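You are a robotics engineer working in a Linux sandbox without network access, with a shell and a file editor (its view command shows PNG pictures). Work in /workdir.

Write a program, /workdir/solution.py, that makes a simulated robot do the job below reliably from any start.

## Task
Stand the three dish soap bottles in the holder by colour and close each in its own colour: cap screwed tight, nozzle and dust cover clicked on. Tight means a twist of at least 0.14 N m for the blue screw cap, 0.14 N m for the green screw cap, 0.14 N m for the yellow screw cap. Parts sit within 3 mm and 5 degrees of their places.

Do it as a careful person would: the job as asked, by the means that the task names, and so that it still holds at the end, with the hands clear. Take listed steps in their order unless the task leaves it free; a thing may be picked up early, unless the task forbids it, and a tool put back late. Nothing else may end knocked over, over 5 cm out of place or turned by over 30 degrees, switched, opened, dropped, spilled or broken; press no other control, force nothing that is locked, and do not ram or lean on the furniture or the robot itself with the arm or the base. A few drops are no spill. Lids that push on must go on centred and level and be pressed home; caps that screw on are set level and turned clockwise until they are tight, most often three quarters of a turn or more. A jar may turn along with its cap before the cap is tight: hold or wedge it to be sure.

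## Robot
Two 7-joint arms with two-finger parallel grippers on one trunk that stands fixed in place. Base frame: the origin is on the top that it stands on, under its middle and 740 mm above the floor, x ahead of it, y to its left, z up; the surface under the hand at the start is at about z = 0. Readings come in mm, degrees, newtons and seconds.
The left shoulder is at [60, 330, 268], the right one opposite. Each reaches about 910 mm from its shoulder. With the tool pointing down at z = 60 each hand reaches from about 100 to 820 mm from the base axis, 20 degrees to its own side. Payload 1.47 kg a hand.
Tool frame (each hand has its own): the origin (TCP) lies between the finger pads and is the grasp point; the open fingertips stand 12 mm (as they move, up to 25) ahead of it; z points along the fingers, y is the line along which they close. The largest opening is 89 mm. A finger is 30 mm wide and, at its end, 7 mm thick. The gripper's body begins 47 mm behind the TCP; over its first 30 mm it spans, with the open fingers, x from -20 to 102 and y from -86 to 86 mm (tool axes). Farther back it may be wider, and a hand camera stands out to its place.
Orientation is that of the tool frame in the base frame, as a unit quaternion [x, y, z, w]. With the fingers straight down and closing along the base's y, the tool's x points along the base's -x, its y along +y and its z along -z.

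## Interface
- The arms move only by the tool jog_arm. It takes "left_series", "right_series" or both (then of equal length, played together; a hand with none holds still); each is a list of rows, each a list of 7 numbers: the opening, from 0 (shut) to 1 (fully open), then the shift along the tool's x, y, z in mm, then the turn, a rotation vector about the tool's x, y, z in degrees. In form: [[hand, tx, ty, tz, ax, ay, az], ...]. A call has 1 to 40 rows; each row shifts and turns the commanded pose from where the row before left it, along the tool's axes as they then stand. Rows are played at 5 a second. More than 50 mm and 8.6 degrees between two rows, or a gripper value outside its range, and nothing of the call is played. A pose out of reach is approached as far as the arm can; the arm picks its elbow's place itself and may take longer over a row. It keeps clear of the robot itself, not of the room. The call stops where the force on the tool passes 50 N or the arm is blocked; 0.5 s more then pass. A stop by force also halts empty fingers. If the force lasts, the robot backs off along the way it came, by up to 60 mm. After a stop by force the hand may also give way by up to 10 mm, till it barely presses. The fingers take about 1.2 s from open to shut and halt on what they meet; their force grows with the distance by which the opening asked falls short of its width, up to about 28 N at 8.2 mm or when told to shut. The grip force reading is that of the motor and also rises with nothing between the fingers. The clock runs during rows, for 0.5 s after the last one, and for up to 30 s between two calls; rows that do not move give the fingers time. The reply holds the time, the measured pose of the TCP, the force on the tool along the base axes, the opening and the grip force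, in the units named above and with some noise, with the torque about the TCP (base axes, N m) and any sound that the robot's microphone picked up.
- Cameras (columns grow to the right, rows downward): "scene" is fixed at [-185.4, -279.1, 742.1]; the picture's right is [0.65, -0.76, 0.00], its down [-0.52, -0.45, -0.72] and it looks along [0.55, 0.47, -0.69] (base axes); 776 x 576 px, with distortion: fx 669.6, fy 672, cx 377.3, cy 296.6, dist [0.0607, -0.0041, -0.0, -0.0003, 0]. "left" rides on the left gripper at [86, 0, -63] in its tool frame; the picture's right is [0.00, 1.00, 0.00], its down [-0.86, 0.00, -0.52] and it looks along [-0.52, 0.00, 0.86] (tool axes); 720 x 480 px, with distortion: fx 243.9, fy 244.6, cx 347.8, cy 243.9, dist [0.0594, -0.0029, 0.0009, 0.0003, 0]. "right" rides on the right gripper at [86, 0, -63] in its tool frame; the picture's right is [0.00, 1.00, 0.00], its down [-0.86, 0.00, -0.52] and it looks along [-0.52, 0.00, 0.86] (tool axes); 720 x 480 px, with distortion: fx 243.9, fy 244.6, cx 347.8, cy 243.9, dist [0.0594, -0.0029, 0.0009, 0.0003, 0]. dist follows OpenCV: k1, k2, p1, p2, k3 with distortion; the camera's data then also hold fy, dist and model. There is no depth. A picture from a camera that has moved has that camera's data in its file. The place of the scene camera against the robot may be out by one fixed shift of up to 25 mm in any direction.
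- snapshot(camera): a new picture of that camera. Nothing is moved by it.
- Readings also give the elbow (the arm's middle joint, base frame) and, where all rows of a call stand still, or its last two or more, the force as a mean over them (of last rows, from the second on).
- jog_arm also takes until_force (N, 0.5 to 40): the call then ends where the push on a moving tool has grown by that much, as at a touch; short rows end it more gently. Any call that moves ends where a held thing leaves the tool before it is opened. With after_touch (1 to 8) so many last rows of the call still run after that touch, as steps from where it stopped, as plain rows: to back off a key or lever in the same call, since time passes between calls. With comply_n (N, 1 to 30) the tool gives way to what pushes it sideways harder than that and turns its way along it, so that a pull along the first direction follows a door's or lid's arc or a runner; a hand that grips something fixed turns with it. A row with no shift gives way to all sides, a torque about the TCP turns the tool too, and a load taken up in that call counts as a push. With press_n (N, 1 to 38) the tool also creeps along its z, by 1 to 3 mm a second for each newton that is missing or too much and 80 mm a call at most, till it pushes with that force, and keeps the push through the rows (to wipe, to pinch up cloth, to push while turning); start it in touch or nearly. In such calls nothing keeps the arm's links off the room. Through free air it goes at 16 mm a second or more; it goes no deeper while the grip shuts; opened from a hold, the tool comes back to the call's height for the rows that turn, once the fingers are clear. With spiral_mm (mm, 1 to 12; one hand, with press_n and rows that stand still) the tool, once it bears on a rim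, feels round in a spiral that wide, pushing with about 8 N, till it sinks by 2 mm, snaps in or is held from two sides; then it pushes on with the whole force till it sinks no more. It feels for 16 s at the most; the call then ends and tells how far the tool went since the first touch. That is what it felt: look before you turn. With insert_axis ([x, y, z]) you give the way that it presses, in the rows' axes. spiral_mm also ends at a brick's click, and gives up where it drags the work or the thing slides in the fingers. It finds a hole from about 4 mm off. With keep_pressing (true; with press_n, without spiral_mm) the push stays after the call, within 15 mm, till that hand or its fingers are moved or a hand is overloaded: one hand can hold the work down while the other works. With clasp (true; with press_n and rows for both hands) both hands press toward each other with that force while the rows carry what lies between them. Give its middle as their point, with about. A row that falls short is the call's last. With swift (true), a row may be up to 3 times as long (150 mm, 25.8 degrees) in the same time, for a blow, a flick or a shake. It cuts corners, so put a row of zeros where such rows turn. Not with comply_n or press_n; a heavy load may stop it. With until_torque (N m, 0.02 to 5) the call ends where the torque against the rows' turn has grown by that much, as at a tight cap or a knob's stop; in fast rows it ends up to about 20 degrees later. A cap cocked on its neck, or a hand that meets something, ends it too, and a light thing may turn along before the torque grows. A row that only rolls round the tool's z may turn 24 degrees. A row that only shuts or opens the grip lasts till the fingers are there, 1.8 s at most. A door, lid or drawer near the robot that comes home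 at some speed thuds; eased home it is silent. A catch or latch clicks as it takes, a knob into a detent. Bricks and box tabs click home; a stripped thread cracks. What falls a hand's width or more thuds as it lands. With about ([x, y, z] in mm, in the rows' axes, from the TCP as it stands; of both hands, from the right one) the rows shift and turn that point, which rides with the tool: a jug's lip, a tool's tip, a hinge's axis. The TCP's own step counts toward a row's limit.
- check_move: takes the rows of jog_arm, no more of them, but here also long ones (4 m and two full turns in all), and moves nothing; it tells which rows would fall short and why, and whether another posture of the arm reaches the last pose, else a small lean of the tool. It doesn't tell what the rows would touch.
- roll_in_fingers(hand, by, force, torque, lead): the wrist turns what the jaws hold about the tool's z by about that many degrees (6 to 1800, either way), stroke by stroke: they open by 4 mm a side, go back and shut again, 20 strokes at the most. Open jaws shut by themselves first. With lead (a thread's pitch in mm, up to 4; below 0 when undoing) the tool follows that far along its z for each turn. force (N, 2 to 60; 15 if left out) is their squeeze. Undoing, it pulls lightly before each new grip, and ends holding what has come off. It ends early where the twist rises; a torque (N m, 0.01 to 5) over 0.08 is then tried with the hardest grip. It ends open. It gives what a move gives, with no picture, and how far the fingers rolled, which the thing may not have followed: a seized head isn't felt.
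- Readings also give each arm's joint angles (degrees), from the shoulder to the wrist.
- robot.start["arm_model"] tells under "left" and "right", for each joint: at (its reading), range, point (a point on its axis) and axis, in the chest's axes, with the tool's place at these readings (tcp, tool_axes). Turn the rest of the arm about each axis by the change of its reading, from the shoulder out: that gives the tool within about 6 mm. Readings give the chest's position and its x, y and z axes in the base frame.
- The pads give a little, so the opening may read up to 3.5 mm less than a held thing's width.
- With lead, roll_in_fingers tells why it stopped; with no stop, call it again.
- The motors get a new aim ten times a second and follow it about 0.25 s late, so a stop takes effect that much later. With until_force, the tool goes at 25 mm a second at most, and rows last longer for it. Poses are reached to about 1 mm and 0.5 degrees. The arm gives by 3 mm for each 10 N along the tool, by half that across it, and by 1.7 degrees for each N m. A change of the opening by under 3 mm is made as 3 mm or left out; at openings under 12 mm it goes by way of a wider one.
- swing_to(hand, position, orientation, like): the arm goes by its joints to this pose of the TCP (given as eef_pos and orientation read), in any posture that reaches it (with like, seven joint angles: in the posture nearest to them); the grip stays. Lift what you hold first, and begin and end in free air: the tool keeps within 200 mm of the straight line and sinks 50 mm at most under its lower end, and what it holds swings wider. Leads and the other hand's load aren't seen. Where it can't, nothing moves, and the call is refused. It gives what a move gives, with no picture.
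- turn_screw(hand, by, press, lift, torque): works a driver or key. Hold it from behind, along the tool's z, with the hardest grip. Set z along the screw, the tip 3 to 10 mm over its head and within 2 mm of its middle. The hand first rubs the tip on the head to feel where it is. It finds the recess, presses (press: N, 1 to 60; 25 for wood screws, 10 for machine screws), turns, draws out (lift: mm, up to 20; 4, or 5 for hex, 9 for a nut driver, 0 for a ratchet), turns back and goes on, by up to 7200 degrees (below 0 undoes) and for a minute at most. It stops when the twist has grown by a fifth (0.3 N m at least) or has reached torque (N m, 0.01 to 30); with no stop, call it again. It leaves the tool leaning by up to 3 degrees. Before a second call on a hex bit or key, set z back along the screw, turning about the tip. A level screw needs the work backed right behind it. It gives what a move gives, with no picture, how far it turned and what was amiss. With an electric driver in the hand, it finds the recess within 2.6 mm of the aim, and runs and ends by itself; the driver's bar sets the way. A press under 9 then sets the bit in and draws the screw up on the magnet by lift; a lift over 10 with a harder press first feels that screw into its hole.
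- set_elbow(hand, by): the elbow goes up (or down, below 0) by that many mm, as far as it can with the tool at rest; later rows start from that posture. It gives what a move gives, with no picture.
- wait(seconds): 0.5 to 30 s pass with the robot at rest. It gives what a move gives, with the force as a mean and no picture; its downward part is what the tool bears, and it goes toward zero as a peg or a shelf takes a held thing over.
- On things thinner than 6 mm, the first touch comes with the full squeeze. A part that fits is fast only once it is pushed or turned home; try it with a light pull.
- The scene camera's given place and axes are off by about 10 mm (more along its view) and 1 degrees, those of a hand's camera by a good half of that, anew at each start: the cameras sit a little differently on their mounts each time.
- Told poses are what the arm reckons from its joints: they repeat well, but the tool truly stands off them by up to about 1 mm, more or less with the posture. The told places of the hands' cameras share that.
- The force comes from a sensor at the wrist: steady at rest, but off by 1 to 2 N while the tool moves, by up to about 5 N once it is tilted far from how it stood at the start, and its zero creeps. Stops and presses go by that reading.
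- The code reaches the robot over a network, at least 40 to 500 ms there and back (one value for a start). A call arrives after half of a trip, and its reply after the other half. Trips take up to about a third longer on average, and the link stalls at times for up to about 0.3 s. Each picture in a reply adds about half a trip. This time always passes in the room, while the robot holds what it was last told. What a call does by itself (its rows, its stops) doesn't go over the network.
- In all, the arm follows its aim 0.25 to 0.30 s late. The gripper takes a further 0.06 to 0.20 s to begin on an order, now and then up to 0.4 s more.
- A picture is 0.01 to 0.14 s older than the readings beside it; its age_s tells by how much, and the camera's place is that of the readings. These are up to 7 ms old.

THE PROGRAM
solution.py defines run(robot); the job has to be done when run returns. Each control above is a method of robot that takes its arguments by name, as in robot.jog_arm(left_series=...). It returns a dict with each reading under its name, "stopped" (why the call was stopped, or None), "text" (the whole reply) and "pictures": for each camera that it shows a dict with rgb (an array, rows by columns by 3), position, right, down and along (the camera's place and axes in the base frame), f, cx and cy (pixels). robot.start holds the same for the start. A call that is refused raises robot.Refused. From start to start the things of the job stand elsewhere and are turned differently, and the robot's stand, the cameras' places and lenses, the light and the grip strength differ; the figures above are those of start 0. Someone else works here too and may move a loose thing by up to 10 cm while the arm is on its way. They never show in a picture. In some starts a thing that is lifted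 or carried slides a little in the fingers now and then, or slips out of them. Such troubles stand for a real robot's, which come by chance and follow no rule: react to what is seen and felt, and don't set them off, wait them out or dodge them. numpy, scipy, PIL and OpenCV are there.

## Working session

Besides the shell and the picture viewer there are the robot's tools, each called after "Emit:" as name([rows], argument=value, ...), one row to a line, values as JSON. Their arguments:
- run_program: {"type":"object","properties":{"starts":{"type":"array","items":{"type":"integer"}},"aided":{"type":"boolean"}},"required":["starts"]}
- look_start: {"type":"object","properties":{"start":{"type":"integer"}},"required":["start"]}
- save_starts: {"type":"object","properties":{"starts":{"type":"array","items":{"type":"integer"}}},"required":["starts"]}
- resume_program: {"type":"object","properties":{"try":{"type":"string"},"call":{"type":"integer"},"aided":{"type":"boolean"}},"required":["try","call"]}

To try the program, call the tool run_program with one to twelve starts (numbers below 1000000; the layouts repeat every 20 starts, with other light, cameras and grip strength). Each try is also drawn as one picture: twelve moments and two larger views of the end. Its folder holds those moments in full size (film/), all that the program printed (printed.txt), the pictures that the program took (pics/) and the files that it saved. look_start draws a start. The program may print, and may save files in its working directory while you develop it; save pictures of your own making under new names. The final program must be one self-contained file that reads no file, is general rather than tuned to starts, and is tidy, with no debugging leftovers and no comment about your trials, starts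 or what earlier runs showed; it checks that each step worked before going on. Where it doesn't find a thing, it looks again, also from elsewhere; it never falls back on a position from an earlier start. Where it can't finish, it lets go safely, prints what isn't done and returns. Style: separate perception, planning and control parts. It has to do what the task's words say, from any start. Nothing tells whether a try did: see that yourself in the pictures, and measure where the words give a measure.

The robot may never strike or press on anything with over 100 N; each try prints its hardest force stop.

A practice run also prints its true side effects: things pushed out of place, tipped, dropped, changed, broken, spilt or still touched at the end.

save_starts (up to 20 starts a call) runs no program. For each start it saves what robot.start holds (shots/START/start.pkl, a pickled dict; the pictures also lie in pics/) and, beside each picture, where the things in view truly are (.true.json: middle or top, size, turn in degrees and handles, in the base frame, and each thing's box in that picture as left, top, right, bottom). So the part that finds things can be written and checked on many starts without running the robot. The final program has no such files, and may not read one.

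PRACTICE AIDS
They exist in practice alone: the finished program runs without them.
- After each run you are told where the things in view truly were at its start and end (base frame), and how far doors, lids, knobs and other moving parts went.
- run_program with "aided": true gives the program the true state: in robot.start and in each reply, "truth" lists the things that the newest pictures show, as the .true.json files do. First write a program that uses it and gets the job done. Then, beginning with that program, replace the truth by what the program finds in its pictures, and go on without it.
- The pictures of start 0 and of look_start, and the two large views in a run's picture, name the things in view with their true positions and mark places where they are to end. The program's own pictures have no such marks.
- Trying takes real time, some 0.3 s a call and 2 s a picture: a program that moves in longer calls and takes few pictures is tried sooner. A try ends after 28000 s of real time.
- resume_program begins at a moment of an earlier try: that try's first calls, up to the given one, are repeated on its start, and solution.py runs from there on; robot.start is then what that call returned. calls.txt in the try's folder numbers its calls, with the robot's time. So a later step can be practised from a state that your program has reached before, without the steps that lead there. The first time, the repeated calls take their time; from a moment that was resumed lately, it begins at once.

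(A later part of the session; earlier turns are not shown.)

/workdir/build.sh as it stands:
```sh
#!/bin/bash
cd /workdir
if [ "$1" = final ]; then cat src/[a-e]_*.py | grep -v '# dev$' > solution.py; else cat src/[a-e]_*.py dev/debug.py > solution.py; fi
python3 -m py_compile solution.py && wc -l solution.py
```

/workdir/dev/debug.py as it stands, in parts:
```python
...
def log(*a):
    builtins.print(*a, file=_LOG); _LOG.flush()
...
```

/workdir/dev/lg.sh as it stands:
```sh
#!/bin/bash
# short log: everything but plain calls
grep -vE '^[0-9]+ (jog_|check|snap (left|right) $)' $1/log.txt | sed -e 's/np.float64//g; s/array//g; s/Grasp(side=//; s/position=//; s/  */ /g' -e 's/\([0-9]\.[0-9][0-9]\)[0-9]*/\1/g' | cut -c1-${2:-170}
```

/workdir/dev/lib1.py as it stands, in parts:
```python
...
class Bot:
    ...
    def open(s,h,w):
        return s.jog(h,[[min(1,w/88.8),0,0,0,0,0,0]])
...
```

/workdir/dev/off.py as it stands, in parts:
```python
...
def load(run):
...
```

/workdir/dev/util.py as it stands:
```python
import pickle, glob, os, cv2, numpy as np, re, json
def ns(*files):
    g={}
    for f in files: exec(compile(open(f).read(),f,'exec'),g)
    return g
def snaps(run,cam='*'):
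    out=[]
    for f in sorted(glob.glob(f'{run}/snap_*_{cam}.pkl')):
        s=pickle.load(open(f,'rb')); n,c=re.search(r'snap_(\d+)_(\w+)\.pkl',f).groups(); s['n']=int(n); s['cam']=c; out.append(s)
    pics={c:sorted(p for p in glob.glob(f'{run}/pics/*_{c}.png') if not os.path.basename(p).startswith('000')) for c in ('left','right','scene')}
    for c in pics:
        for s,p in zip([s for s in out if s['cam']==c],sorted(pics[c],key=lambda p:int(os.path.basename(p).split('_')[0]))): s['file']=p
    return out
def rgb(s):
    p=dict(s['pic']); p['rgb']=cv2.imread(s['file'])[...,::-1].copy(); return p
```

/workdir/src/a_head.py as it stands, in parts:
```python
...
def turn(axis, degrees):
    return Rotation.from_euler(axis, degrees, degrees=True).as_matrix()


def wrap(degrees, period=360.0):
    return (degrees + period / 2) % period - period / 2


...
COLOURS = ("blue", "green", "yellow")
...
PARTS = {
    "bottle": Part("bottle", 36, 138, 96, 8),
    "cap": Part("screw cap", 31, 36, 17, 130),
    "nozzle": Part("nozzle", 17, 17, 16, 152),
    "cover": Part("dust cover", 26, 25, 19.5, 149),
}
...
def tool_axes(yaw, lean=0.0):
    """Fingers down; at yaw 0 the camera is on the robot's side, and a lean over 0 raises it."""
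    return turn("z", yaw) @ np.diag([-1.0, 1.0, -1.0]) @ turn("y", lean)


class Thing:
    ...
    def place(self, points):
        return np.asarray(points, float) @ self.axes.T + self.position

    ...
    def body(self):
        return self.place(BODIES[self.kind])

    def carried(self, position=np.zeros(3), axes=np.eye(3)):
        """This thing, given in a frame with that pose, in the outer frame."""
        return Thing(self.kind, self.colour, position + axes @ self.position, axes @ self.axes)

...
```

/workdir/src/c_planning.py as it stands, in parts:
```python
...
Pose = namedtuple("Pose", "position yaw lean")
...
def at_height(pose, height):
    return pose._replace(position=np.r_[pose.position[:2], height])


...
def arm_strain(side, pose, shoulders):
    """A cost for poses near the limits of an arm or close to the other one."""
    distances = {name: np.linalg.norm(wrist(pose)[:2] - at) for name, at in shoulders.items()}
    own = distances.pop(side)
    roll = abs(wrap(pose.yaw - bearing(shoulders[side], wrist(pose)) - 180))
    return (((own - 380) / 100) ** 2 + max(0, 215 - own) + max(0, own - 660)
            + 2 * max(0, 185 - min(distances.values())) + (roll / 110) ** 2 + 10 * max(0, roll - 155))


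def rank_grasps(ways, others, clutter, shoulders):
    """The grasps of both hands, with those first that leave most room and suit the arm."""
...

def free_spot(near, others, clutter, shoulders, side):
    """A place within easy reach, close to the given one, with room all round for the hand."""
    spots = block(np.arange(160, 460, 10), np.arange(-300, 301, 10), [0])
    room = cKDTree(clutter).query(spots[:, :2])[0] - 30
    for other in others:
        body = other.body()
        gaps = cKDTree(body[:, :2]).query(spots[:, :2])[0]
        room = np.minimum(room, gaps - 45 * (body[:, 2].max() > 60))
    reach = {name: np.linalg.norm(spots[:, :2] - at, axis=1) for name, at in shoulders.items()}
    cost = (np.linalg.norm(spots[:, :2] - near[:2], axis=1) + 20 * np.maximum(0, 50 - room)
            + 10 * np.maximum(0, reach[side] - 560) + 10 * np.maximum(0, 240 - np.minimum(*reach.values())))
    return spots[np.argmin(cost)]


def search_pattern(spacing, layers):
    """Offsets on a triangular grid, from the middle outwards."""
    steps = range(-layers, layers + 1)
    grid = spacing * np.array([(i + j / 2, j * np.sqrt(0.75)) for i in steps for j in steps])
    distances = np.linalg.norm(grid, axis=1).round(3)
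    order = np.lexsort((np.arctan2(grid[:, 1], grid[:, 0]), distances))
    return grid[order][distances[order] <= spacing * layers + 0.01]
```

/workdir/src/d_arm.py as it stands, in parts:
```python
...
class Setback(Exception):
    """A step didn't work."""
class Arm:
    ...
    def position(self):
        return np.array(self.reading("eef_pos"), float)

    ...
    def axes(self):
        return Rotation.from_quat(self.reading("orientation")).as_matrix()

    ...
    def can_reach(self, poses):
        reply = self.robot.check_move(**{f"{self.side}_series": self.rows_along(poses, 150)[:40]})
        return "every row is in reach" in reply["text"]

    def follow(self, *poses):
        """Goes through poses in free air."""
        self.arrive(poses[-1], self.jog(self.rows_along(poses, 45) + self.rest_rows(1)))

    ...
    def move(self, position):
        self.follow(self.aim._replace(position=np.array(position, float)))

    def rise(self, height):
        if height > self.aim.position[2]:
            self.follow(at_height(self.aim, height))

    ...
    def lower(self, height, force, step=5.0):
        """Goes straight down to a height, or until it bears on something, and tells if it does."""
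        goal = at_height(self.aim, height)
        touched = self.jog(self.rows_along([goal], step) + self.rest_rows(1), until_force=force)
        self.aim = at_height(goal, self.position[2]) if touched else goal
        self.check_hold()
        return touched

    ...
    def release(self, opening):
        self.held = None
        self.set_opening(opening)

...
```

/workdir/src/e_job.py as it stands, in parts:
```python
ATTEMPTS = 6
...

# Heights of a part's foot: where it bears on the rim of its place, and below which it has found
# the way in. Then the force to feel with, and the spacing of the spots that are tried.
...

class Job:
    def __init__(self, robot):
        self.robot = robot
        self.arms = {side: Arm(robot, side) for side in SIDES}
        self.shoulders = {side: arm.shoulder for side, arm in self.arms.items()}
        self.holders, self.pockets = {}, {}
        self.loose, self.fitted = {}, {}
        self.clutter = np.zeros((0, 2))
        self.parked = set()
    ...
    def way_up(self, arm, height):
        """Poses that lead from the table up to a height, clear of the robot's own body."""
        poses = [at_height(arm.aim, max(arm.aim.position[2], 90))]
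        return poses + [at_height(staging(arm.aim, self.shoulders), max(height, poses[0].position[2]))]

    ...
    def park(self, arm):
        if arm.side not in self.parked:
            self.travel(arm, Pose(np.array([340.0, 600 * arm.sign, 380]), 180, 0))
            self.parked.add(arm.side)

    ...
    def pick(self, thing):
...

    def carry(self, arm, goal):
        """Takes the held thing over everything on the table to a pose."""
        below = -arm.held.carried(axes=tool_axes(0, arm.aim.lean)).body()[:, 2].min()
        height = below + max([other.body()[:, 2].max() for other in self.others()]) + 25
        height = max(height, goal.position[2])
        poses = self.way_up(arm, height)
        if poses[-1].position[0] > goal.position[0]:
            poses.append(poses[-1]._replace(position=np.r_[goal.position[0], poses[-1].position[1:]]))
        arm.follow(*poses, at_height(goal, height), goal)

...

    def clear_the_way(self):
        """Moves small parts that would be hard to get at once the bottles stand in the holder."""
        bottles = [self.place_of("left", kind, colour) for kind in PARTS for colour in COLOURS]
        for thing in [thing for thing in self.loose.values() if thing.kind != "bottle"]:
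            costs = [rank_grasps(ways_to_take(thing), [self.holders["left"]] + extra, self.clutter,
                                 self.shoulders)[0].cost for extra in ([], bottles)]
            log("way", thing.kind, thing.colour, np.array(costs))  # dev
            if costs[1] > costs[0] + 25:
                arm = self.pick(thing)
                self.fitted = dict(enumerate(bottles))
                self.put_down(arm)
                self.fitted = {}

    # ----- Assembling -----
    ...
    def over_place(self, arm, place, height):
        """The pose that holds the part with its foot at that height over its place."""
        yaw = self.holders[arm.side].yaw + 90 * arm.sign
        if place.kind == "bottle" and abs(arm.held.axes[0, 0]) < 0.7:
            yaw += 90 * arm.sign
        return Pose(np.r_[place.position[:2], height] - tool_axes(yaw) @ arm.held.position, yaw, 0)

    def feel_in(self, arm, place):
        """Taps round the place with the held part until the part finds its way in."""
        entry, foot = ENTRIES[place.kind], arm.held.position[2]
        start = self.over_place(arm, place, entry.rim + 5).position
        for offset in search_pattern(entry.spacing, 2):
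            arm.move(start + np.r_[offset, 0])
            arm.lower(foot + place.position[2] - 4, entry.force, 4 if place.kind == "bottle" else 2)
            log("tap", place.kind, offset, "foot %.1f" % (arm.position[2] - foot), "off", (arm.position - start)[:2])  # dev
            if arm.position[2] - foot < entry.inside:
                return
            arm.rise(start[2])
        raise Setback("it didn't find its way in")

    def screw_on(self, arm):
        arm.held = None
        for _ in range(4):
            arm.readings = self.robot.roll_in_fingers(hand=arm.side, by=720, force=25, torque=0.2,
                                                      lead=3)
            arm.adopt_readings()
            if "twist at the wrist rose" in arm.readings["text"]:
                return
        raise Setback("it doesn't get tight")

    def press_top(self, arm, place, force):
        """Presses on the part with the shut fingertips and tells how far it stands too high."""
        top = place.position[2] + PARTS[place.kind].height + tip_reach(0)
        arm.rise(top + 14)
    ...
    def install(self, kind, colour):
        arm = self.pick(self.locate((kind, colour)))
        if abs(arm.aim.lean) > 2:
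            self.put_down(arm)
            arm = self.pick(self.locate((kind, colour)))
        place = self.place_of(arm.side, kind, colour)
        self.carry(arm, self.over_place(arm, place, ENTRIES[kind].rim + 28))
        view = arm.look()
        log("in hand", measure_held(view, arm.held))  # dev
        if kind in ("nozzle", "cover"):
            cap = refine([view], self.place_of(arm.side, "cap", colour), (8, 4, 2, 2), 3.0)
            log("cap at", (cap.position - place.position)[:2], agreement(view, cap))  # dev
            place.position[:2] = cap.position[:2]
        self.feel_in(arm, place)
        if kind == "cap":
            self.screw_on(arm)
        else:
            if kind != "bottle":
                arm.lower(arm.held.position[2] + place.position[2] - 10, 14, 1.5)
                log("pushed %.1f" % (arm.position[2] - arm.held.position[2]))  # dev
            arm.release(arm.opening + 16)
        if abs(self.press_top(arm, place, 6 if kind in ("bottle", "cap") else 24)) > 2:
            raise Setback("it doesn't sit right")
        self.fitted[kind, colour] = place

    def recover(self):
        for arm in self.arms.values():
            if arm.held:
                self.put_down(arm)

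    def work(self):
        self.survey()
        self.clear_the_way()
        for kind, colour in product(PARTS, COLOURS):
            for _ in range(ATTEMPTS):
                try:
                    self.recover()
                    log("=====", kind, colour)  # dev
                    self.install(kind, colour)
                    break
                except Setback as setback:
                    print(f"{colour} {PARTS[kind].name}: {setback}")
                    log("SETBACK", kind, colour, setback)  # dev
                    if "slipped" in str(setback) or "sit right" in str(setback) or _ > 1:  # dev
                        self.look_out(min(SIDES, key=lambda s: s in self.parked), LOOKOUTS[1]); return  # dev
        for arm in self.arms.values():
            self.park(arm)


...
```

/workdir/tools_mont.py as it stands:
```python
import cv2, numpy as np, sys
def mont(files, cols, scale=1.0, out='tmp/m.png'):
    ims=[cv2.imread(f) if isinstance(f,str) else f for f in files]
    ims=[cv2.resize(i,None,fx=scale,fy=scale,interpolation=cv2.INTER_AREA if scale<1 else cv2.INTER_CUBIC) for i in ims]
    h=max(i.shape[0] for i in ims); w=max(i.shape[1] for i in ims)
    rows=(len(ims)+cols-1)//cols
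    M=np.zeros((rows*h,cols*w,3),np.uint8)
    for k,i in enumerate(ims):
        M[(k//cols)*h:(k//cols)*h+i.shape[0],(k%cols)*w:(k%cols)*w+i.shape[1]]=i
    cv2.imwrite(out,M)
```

```bash
cd /workdir && for s in 1 2 11 13 17 19; do echo "--- $s"; dev/lg.sh runs/016_start$s 150 | grep -E '^(=====|in hand|tap|top|SETBACK|pushed|cap at)' | sed -e 's/in hand ((/H/; s/((1.0), /(/; s/===== /\n/; s/), ((/ /' | tr '\n' '|' | sed -e 's/||/\n/g; s/tap [a-z]* //g; s/top [a-z]* [a-z]*/top/g; s/ off \[[^]]*\]//g; s/[()]//g' | cut -c1-220; echo; done
```

```text
--- 1
|bottle blue|H[ 1.4, 5.4, -1.4, 0.6] 1.0|H[0.7, 5.4, 0.1, 0.6] 1.0|[0. 0.] foot 12.6|top 0.0
bottle green|H[ 2.5, 6.1, -1.6, 0.5] 1.0|H[ 2.5, 2.5, -0.6, 0.6] 1.0|[0. 0.] foot 8.3|top 0.6
bottle yellow|H[ 3.4, 2.7, -0.8, 0.7] 1.0|H[ 3.5, 6.7, -1.7, 0.8] 1.0|[0. 0.] foot 8.3|top 0.6
cap blue|H[ 2.2, -2.8, -0.6, 0.6] 0.87, 0.70|H[ 1.6, -1.7, 0.5, 0.6] 0.86, 0.82|H[ 1.5, -1.6, 0.6, 0.6] 0.86, 0.90|[0. 0.] foot 135.0|top 0.7
cap green|H[ 1.1, -1.2, -0.2, 1. ] 0.84, 0.76|H[ 1.4, -3. , -0.7, 0.9] 0.84, 0.72|[0. 0.] foot 133.2|top 0.3
cap yellow|H[ 1.3, -1.5, 0.2, 0.5] 0.87, 0.78|H[ 1.3, -1.6, 1.6, 0.6] 0.86, 0.83|[0. 0.] foot 135.1|top 0.8
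nozzle blue|H[-0.4, -1.3, 6.9, 0.2] 0.64|H[-0. , -0.5, -1.4, 1. ] 0.77, 0.75|cap at [0.2 0.2] 0.95|[0. 0.] foot 162.3|pushed 154.7|top -0.1
nozzle green|H[ 0.7, -0.3, 1.3, 0.8] 0.77, 0.69|H[ 0.7, 0.3, -3. , 1.1] 0.75, 0.3|cap at [ 0.5 -0.6] 0.96|[0. 0.] foot 166.1|[-0.9 -1.6] foot 162.3|pushed 155.1|top -0.1
nozzle yellow|H[ 12.9, -6.8, -25.4, 0.6] 0.83, 0.83|H[ 2.5, -1. , -2.9, 0.6] 0.79, 0.83|cap at [-0.6 0.3] 0.97|[0. 0.] foot 164.1|[-0.9 -1.6] foot 166.0|[ 0.9 -1.6] foot 165.9|[1.8 0. ] foot 164.2|[0.9 1.6] foot 162.3|pu
cover blue|H[ 1.8, -1.4, 0.8, 0.5] 0.96, 0.92|H[ 1.9, -3.3, -0.7, 0.6] 0.80, 1.0|cap at [0.1 1.2] 0.77|[0. 0.] foot 148.1|pushed 148.1|top 0.2
cover green|H[ 1.9, -1.7, -1.5, 0.4] 0.97|H[ 1.7, -1.5, -1.9, 0.6] 0.80, 0.94|cap at [-0.5 0.3] 0.77|[0. 0.] foot 149.5|pushed 148.8|top 0.0
cover yellow|H[ 0.9, -1.1, -0.6, 1.1] 0.79, 0.91|H[ 1.1, -1. , -2.7, 0.9] 0.80, 1.0|cap at [ 0. -0.4] 0.78|[0. 0.] foot 150.1|pushed 148.8|top -0.3|

--- 2
|bottle blue|H[ 0.8, 2.1, -0.4, -1.1] 1.0|H[ 0.7, 0.2, 0.3, -1.1] 1.0|[0. 0.] foot 7.8|top -0.1
bottle green|H[ 2. , 3. , -1.2, -0.9] 1.0|H[ 1.2, 1.6, -0.2, -0.9] 0.96|[0. 0.] foot 8.2|top -0.3
bottle yellow|H[ 2.4, 5.6, -1.5, 0.1] 1.0|H[ 3. , 6.9, -2.2, 0.2] 1.0|[0. 0.] foot 8.1|top 0.3
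cap blue|SETBACK cap blue it isn't where it was
cap blue|H[ 0.8, -0.6, -0.7, 0.1] 0.65|H[ 0.3, -0.1, -0.5, 0.1] 0.85|[0. 0.] foot 135.0|top 0.4
cap green|H[ 1.2, -0.1, 0.1, 0.2] 0.77|H[ 1.3, -0.2, 0.1, 0.2] 0.90|[0. 0.] foot 134.9|top 0.4
cap yellow|H[ 0.9, -1.1, -0.4, -0.6] 0.87, 0.75|H[ 0.4, -0.7, -0.3, -0.7] 0.87, 0.79|[0. 0.] foot 135.1|top -0.2
nozzle blue|H[ 13.3, -7.7, -28.8, 0. ] 0.90|H[-1.1, 1.4, -2.2, 0.1] 0.76|cap at [ 0.1 -0.4] 0.97|[0. 0.] foot 162.3|pushed 154.8|top 0.1
nozzle green|H[ 2.8, -3.8, 0.3, -0.1] 0.35|H[-0.2, 0.1, -1.1, -1.1] 0.75, 0.12|cap at [0.1 0. ] 0.97|[0. 0.] foot 162.7|pushed 154.5|top -0.1
nozzle yellow|H[ 3.5, -1. , -9.4, -0.6] 0.81, 0.8|H[ 11.7, -6.1, -25.2, -0.8] 0.81, 0.70|cap at [ 0.5 -1.2] 1.0|[0. 0.] foot 161.9|pushed 154.5|top -0.1
cover blue|H[ 2. , -1.4, -4.2, -1. ] 0.82, 0.95|H[ 1.2, -1.3, -1. , -0.8] 0.97, 0.91|cap at [-0. 0.3] 0.76|[0. 0.] foot 149.6|pushed 149.7|top -0.4
cover green|H[-0.5, -0.6, -3.8, -0.6] 0.98, 0.96|H[-0.7, -0.7, -1.2, -0.7] 0.83, 0.98|cap at [-0.4 -0.4] 0.77|[0. 0.] foot 151.9|[-0.9 -1.6] foot 168.8|[ 0.9 -1.6] foot 168.9|[1.8 0. ] foot 152.2|[0.9 1.6] foot 150.1|pus
cover yellow|H[-1.4, -0.9, -1.9, -1. ] 0.78, 1.0|H[ 1.7, -0.7, -4.4, -0.8] 0.86, 0.97|H[ 1. , -0.7, -1.1, -0.8] 0.98, 0.96|cap at [-0.1 -0.6] 0.81|[0. 0.] foot 149.8|pushed 149.9|top -0.3|

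--- 11
|bottle blue|H[-0.1, 7.9, -1.3, -0.9] 1.0|H[ 0.4, 0.8, 0.5, -0.5] 1.0|[0. 0.] foot 8.2|top 0.4
bottle green|H[ 2.5, 8.7, -2.8, 0.6] 1.0|H[ 2.8, 2.7, -1.3, 0.8] 1.0|[0. 0.] foot 8.0|top 0.5
bottle yellow|H[ 2.2, 0.2, -0.6, -0.8] 1.0|SETBACK bottle yellow it has shifted
bottle yellow|H[-0.5, 4.1, -1.3, -0.6] 1.0|H[-0.3, 9.4, -2.7, -0.7] 0.97|[0. 0.] foot 8.0|top 0.4
cap blue|H[ 0. , -0.1, -0.5, -0.4] 0.96, 0.83|H[-0.3, 0.1, -0.2, -0.4] 0.96, 0.90|[0. 0.] foot 134.9|top 0.6
cap green|H[ 0.2, -0.1, -0.6, -0.5] 0.88, 0.82|H[ 0.1, -0.1, 0.3, -0.5] 0.88, 0.91|[0. 0.] foot 135.1|top 0.5
cap yellow|H[ 2.5, -1.4, -0.4, 0.9] 0.84, 0.76|H[ 2.1, -1.1, -0.2, 0.8] 0.85, 0.76|[0. 0.] foot 134.9|top 0.6
nozzle blue|H[-0.9, 0.9, 0.3, 0. ] 0.84|H[ 1.4, 0.4, -10.6, -0.4] 0.94, 0.8|cap at [-0.1 0.8] 1.0|[0. 0.] foot 162.5|pushed 154.5|top 0.2
nozzle green|H[ 5.7, -5.6, 19.7, 0.2] 0.64|H[-25.8, 30. , 1.7, -1.6] 0.32|cap at [0.1 0.1] 0.97|[0. 0.] foot 162.5|pushed 154.8|top 0.5
nozzle yellow|H[ 1.2, -0.3, -0.3, 0.8] 0.76, 0.5|H[ 15.3, -8.2, -30. , 0.9] 0.87, 0.79|cap at [-0.1 -0.6] 1.0|[0. 0.] foot 162.0|pushed 154.6|top 0.3
cover blue|H[ 1.7, -0.5, -4.2, -0.5] 0.82, 0.95|H[ 0.6, 0.1, -2.2, -0.4] 0.83, 0.90|cap at [-0.3 0.7] 0.77|[0. 0.] foot 150.0|pushed 148.8|top 0.1
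cover green|H[ 0.2, -0.2, -1.3, -0.5] 0.99, 0.89|H[ 0.1, -0. , -2.1, -0.4] 1.0|cap at [ 0.2 -0.5] 0.75|[0. 0.] foot 149.6|pushed 148.6|top 0.1
cover yellow|H[ 3.4, -1. , -3.2, 0.9] 0.81, 0.95|H[ 2.7, -0.6, -2.5, 0.7] 0.83, 0.98|cap at [-0.1 -0.1] 0.80|[0. 0.] foot 149.8|pushed 148.7|top 0.4|

--- 13
|bottle blue|H[ 2.4, 2. , -0.5, 1.1] 1.0|H[ 2.6, 0.1, -0.1, 1.2] 1.0|[0. 0.] foot 8.1|top 0.3
bottle green|H[ 0.8, 5.9, -1.6, 0.1] 1.0|H[ 0.7, 3.2, -0.7, 0.2] 1.0|[0. 0.] foot 8.0|top 0.4
bottle yellow|H[ 2.8, 5.6, -1.6, -0.6] 1.0|H[ 1.9, 8.8, -1.5, -0.5] 1.0|[0. 0.] foot 8.1|top 0.5
cap blue|H[ 1.2, -1. , 1.2, -0.1] 0.73|H[ 0.1, -0.1, -0.2, 0.1] 0.80|H[-0.4, 0.4, 0.3, 0. ] 0.86|[0. 0.] foot 135.0|top 0.8
cap green|SETBACK cap green it isn't where it was
cap green|H[ 0.2, -0. , -0.2, -0.1] 0.76|H[ 0.2, 0.1, 0.5, -0.1] 0.88|[0. 0.] foot 134.8|top 0.5
cap yellow|H[ 0.9, -0.3, -0.5, -0.1] 0.98, 0.69|H[ 0.4, 0.2, 1.3, -0.1] 0.98, 0.80|[0. 0.] foot 135.1|top 0.7
nozzle blue|H[ 1.5, 0.9, -1.7, 1.3] 0.73, 0.77|H[ 14.2, -8.1, -25.8, 1.4] 0.8, 0.53|cap at [-0.3 0.1] 0.94|[0. 0.] foot 166.1|[-0.9 -1.6] foot 162.6|pushed 154.8|top 0.0
nozzle green|H[-1.7, 0.6, 0.1, 1.1] 0.73, 0.59|H[-3.4, 1.1, -0.7, -0.2] 0.83, 0.06|cap at [-0. 0.3] 0.94|[0. 0.] foot 163.1|pushed 154.6|top 0.1
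nozzle yellow|H[ 12.6, -8.8, -24.7, -0.1] 0.84|H[ 0.2, 0.8, -1. , -0.2] 0.76|cap at [-0.2 -0.5] 0.98|[0. 0.] foot 162.4|pushed 155.7|top 0.4
cover blue|H[ 0.2, 0.1, -1. , -0.2] 0.90|H[ 0.6, -0.1, -0.8, -0.1] 0.85|cap at [0.2 0.3] 0.75|[0. 0.] foot 150.0|pushed 150.1|top 0.2
cover green|H[ 1.6, -0.8, -3.5, 1.6] 0.76, 0.95|H[ 1.4, -0.9, -1.1, 1.4] 0.77, 0.73|cap at [-0.1 0.5] 0.78|[0. 0.] foot 149.9|pushed 149.0|top -0.1
cover yellow|H[ 0.6, 0.2, -5.9, -0.2] 1.0|H[ 1.4, -0.9, -4.2, 1.4] 0.77, 0.92|H[ 0.9, -1.1, -0.2, 1.3] 0.76, 0.88|cap at [-0.5 -0.3] 0.80|[0. 0.] foot 149.9|pushed 148.7|top -0.2|

--- 17
H[-0.8, 1.3, -2.9, -0.8] 0.82, 0.73
bottle blue|H[ 0.1, 2.7, -0.3, -0.9] 1.0|H[ 0. , 0.2, 0.5, -1.2] 1.0|[0. 0.] foot 8.2|top 0.5
bottle green|H[ 1.3, 8. , -1.7, 0.2] 1.0|H[ 1.5, 4.1, -0.9, 0.2] 1.0|[0. 0.] foot 8.0|top -0.2
bottle yellow|H[ 0.2, 0.4, -0.1, 0.7] 1.0|H[-0.3, -0. , 0.4, 0.6] 0.98|[0. 0.] foot 7.9|top -0.1
cap blue|H[ 1.6, -1. , 0. , 0.5] 0.79|H[ 1.2, -0.7, 0.5, 0.4] 0.86|[0. 0.] foot 135.0|top 0.1
cap green|H[ 0.8, -1.2, -0.2, -0.9] 0.87, 0.68|H[ 0.1, -0.5, -0.3, -0.9] 0.87, 0.78|[0. 0.] foot 134.9|top 0.5
cap yellow|H[ 1.3, -1.1, 0. , 0.5] 0.96, 0.75|H[ 0.9, -0.9, 1.6, 0.4] 0.96, 0.72|[0. 0.] foot 134.7|top 0.0
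nozzle blue|H[ 14.1, -9. , -29.3, -1.1] 0.80, 0.71|H[ 12.9, -8. , -28. , -0.9] 0.80, 0.68|cap at [-0.3 0.7] 0.94|[0. 0.] foot 162.5|pushed 154.9|top 0.4
nozzle green|H[ 5.9, -8.1, 7.6, -0.1] 0.40|H[ 8.2, -3.2, -26. , -0.3] 0.89, 0.30|cap at [-0.3 -0.5] 0.96|[0. 0.] foot 162.2|pushed 151.9|top 0.3
nozzle yellow|H[ 0.4, 0.4, -1.2, 0.3] 0.87, 0.69|H[ 1.1, -0.7, 1.2, 0.2] 0.75|cap at [-0.2 -1. ] 1.0|[0. 0.] foot 162.4|pushed 155.0|top -0.3
cover blue|H[ 1.7, -0.8, -5. , -1. ] 0.80, 0.93|H[ 1.5, -1. , -1.1, -1.1] 0.79, 0.93|cap at [0.1 1. ] 0.75|[0. 0.] foot 150.0|pushed 148.9|top -0.1
cover green|H[ 0.2, -0.4, -4.3, -1. ] 0.78, 0.92|H[-0.2, -0.4, -1.7, -1. ] 0.77, 1.0|cap at [-0.1 0.5] 0.74|[0. 0.] foot 150.0|pushed 149.0|top 0.0
cover yellow|H[ 0.9, -0.5, -2.5, -1.1] 0.81, 0.96|H[ 0.8, -0.6, -0.8, -1. ] 0.81, 1.0|cap at [ 0.2 -0.6] 0.75|[0. 0.] foot 149.5|pushed 148.6|top 0.7|

--- 19
|bottle blue|H[ 3.2, 6.6, -2.2, 1.3] 1.0|H[2.3, 0.1, 0.2, 1.2] 1.0|[0. 0.] foot 8.6|top 1.0
bottle green|H[ 1. , 4.5, -0.6, -0.3] 1.0|H[ 1.2, 2.3, -0.2, -0.3] 1.0|[0. 0.] foot 7.7|top 0.5
bottle yellow|H[ 0.8, -0. , 0. , -0.4] 0.98|H[ 1. , 0.9, -0.2, -0.4] 0.98|[0. 0.] foot 8.2|top 0.3
cap blue|H[ 0.3, -0.9, 0.3, -0.2] 0.97, 0.80|H[-0.1, -0.6, 0.3, -0.3] 0.96, 0.82|[0. 0.] foot 135.0|top 0.6
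cap green|SETBACK cap green it isn't where it was
cap green|H[ 0.6, -1. , 0.2, -0.1] 0.82|H[ 0.7, -1. , 0.1, -0.2] 0.89|[0. 0.] foot 134.8|top 0.6
cap yellow|H[ 0.8, -1.7, -0.6, 1.8] 0.82, 0.75|H[ 0.7, -1.6, -0.4, 1.8] 0.82, 0.77|[0. 0.] foot 134.7|top 1.1
nozzle blue|H[ 0.2, -1.2, 7. , 1.3] 0.73, 0.96|H[ 0.9, -0.9, -1.9, 1.8] 0.71, 0.73|cap at [0.2 0.2] 0.94|[0. 0.] foot 162.3|pushed 154.4|top 1.0
nozzle green|H[ 0.4, -1.4, 3.3, 1.1] 0.74, 0.66|H[ 0.2, -0.1, -4.9, 1.7] 0.72, 0.52|cap at [ 0.4 -0.2] 0.97|[0. 0.] foot 162.4|pushed 154.3|top 0.7
nozzle yellow|H[ 15.4, -9.4, -32.7, -1. ] 0.85, 0.61|H[ 0.1, 0.2, -3.7, 0.1] 0.67|cap at [ 0.3 -0.4] 0.98|[0. 0.] foot 162.3|pushed 154.4|top 0.4
cover blue|H[ 1.7, -1. , -4.8, -0.3] 0.84, 0.87|H[ 0.9, -0.6, -1.9, -0.1] 0.95|cap at [0.1 0.6] 0.75|[0. 0.] foot 150.1|pushed 150.0|top 0.3
cover green|H[ 3.1, -1.5, -6.2, 1.8] 0.78, 0.84|H[ 2.4, -1.4, -2.9, 1.7] 0.77, 1.0|cap at [0.1 0.5] 0.77|[0. 0.] foot 149.9|pushed 149.8|top 0.7
cover yellow|H[ 3.1, -2.1, -2.2, 1.8] 0.74, 1.0|SETBACK cover yellow the right arm didn't get through|SETBACK cover yellow the right arm didn't get through|SETBACK cover yellow the right arm didn't get through|
```

```bash
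cd /workdir && cat dev/off.py && python3 - <<'E'
import pickle,glob,re,numpy as np
from scipy.spatial.transform import Rotation as R
np.set_printoptions(precision=1,suppress=True)
for s in (1,2,11,13,17,19):
    prev=None; out=[]
    for f in sorted(glob.glob(f'runs/016_start{s}/snap_*.pkl')):
        d=pickle.load(open(f,'rb')); h=f.split('_')[-1][:-4]; st=d['state']
        if st[h+'_finger_force']<15 or st[h+'_gripper_width']<8: prev=None; continue
        p=np.array(st[h+'_eef_pos']); A=R.from_quat(st[h+'_orientation']).as_matrix()
        t=min(d['truth'],key=lambda t:np.linalg.norm(np.array(t['centre'])-p-A[:,2]*25))
        rel=(np.array(t['centre'])-p)@A
        if prev and prev[0]==t['name'] and p[2]>150:
            dd=rel-prev[1]
            if np.abs(dd).max()>1.3 or t['tilt']>1: out.append((f[-13:],t['name'],dd,t['tilt']))
        prev=(t['name'],rel)
    print(s); [print('  ',o) for o in out]
print(t)
E
```

```text
import os
os.environ['OMP_NUM_THREADS']='1'; os.environ['OPENBLAS_NUM_THREADS']='1'
import sys; sys.path.insert(0,'/workdir'); sys.path.insert(0,'/workdir/dev')
from util import *
from tools_mont import mont
import time
globals().update({k:v for k,v in ns(*sorted(glob.glob('/workdir/src/[a-d]*.py'))).items() if not k.startswith('__')})
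np.set_printoptions(precision=2,suppress=True,linewidth=200)
KN={'dish soap bottle':'bottle','screw cap':'cap','nozzle':'nozzle','dust cover':'cover'}
def truth_of(lst):
    T={}
    for t in lst or []:
        c,_,k=t['name'].partition(' ')
        if k in KN: T[KN[k],c]=t
    return T
def load(run):
    st=pickle.load(open(run+'/start.pkl','rb')); cams={}; V={'left':[],'right':[]}; T=truth_of(st.get('truth'))
    for s in V:
        cams[s]=Camera(st['pictures'][s],np.array(st[s+'_eef_pos']),Rotation.from_quat(st[s+'_orientation']).as_matrix())
    for s in snaps(run):
        if s['cam']=='scene': continue
        v=View(rgb(s),cams[s['cam']],s['state'][s['cam']+'_gripper_width']); v.n=s['n']; v.truth=truth_of(s['truth']); v.side=s['cam']; V[s['cam']].append(v)
        for k,t in v.truth.items(): T.setdefault(k,t)
    return st,cams,V,T
def draw(v,things,scale=1,img=None):
    im=cv2.resize(np.ascontiguousarray(v.rgb[...,::-1]),None,fx=scale,fy=scale,interpolation=cv2.INTER_CUBIC) if img is None else img
    for t in things:
        pts,px,n=outline(v,t); sh=v.shows(t.place(pts))
        for p in px[sh]: cv2.circle(im,tuple(int(a) for a in np.round((p+0.5)*scale-0.5)),0 if scale<3 else 1,(255,0,255),-1)
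    return im
1
   ('049_right.pkl', 'blue dish soap bottle', array([-0.6,  0.6,  4.2]), 0)
   ('140_right.pkl', 'green screw cap', array([ 0.9,  0.7, -2.1]), 1)
2
   ('_118_left.pkl', 'blue screw cap', array([-0.5,  1.6,  0. ]), 0)
11
13
17
19
   ('049_right.pkl', 'blue dish soap bottle', array([ 0.1, -1.7,  0.5]), 1)
{'name': 'yellow dust cover', 'centre': [169.0, 302.0, 13.0], 'size': [26.0, 26.0, 25.0], 'yaw': 176.0, 'tilt': 0, 'foot_top_z': [0.0, 25.0]}
```

```bash
cd /workdir && python3 - <<'E'
import re
p='src/e_job.py'; s=open(p).read()
a=s.index("    def carry(self, arm, goal):"); b=s.index("    def clear_the_way(self):")
s=s[:a]+'''    def way_over(self, arm, goal):
        """Poses that take the held thing over whatever stands on the way to a goal."""
        height = passing_height(arm.aim, goal, arm.held, self.others(), self.clutter)
        poses = self.way_up(arm, height)
        x, y, z = poses[-1].position
        if x > goal.position[0]:
            poses.append(poses[-1]._replace(position=np.array([goal.position[0], y, z])))
        return poses + [at_height(goal, z), goal]

    def put_down(self, arm, keep_clear=()):
        """Stands the held thing on a free spot."""
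        held, lean = arm.held, arm.aim.lean
        others = self.others() + list(keep_clear)
        spot = free_spot(arm.aim.position, others, self.clutter, self.shoulders, arm.side)
        ways = [(Pose(spot - tool_axes(yaw, lean) @ held.position, yaw, lean), arm.opening + 18,
                 abs(wrap(yaw - arm.aim.yaw)) / 30) for yaw in range(0, 360, 15)]
        grasps = rank_grasps(ways, others, self.clutter, self.shoulders)
        for pose in [grasp.pose for grasp in grasps if grasp.side == arm.side]:
            way = self.way_over(arm, at_height(pose, pose.position[2] + 20))
            if arm.can_reach(way + [pose]):
                break
        else:
            raise Setback("there is no place to put it down")
        arm.follow(*way)
        arm.lower(pose.position[2] - 8, 4, 3)
        thing = held.carried(arm.position, arm.axes)
        arm.release(arm.opening + 18)
        self.loose[held.kind, held.colour] = Thing(held.kind, held.colour,
                                                   np.r_[thing.position[:2], 0], turn("z", thing.yaw))

'''+s[b:]
s=s.replace('''                arm = self.pick(thing)
                self.fitted = dict(enumerate(bottles))
                self.put_down(arm)
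                self.fitted = {}
''','''                self.put_down(self.pick(thing), bottles)
''')
s=s.replace("self.carry(arm, self.over_place(arm, place, ENTRIES[kind].rim + 28))","arm.follow(*self.way_over(arm, self.over_place(arm, place, ENTRIES[kind].rim + 28)))")
a=s.index("    def feel_in(self, arm, place):"); b=s.index("    def screw_on(self, arm):")
s=s[:a]+'''    def feel_in(self, arm, place):
        """Taps round the place with the held part until the part finds its way in."""
        entry = ENTRIES[place.kind]
        start = self.over_place(arm, place, entry.rim + 8).position

        def tap(offset):
            arm.move(start + offset)
            arm.lower(start[2] - 14 - entry.rim + place.position[2], entry.force, entry.step)
            return start[2] - 8 - arm.position[2]

        sag = 0.0
        if place.kind != "bottle":
            sag = -tap(6 * arm.axes[:, 1] * [1, 1, 0])
            log("sag %.1f" % sag)  # dev
            arm.rise(start[2])
            if abs(sag) > 5:
                raise Setback("it has slid in the fingers")
        for offset in search_pattern(entry.spacing, 2):
            depth = tap(np.r_[offset, 0]) + sag
            log("tap", place.kind, offset, "depth %.1f" % depth, "off", (arm.position - start)[:2])  # dev
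            if depth > entry.depth:
                return
            arm.rise(start[2])
        raise Setback("it didn't find its way in")

'''+s[b:]
a=s.index("# Heights of a part's foot"); b=s.index("class Job:")
s=s[:a]+'''# The height of the rim that a part has to pass at its place, and how far under it the part's foot
# is once it has found the way in. Then how to feel for it: force, step and spacing of the taps.
Entry = namedtuple("Entry", "rim depth force step spacing")
ENTRIES = {
    "bottle": Entry(40, 15, 7, 4, 3.0),
    "cap": Entry(138, 1.7, 3, 2, 2.0),
    "nozzle": Entry(166, 2.5, 3, 2, 1.8),
    "cover": Entry(169, 18.1, 3, 2, 1.8),
}


'''+s[b:]
a=s.index("        for kind, colour in product(PARTS, COLOURS):\n            for _ in range(ATTEMPTS)"); b=s.index("        for arm in self.arms.values():\n            self.park(arm)")
s=s[:a]+'''        failed = set()
        for kind, colour in product(PARTS, COLOURS):
            if colour in failed:
                continue
            for _ in range(ATTEMPTS):
                try:
                    self.recover()
                    log("=====", kind, colour)  # dev
                    self.install(kind, colour)
                    break
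                except Setback as setback:
                    print(f"{colour} {PARTS[kind].name}: {setback}")
                    log("SETBACK", kind, colour, setback)  # dev
                    if "nowhere" in str(setback) or "sit right" in str(setback) or _ > 3:  # dev
                        failed.add(colour); break  # dev
'''+s[b:]
open(p,'w').write(s)
p='src/c_planning.py'; s=open(p).read()
s=s.replace('''def free_spot(''','''def passing_height(start, goal, held, others, clutter):
    """The height of the TCP at which hand and held thing pass over all that is near the way."""
    line = cKDTree(np.linspace(start.position, goal.position, 30)[:, :2])
    room = 130 + 250 * np.sin(np.radians(max(abs(start.lean), abs(goal.lean))))
    points = np.concatenate([other.body() for other in others])
    top = points[line.query(points[:, :2])[0] < room, 2].max(initial=0)
    if (line.query(clutter)[0] < 40).any():
        top = max(top, 160)
    below = max(-held.carried(axes=tool_axes(0, lean)).body()[:, 2].min()
                for lean in np.linspace(start.lean, goal.lean, 5))
    return max(top + max(below, 30) + 25, goal.position[2])


def free_spot(''')
s=s.replace("max(0, own - 660)","max(0, own - 620)")
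open(p,'w').write(s)
E
./build.sh
```

```text
1145 solution.py
```

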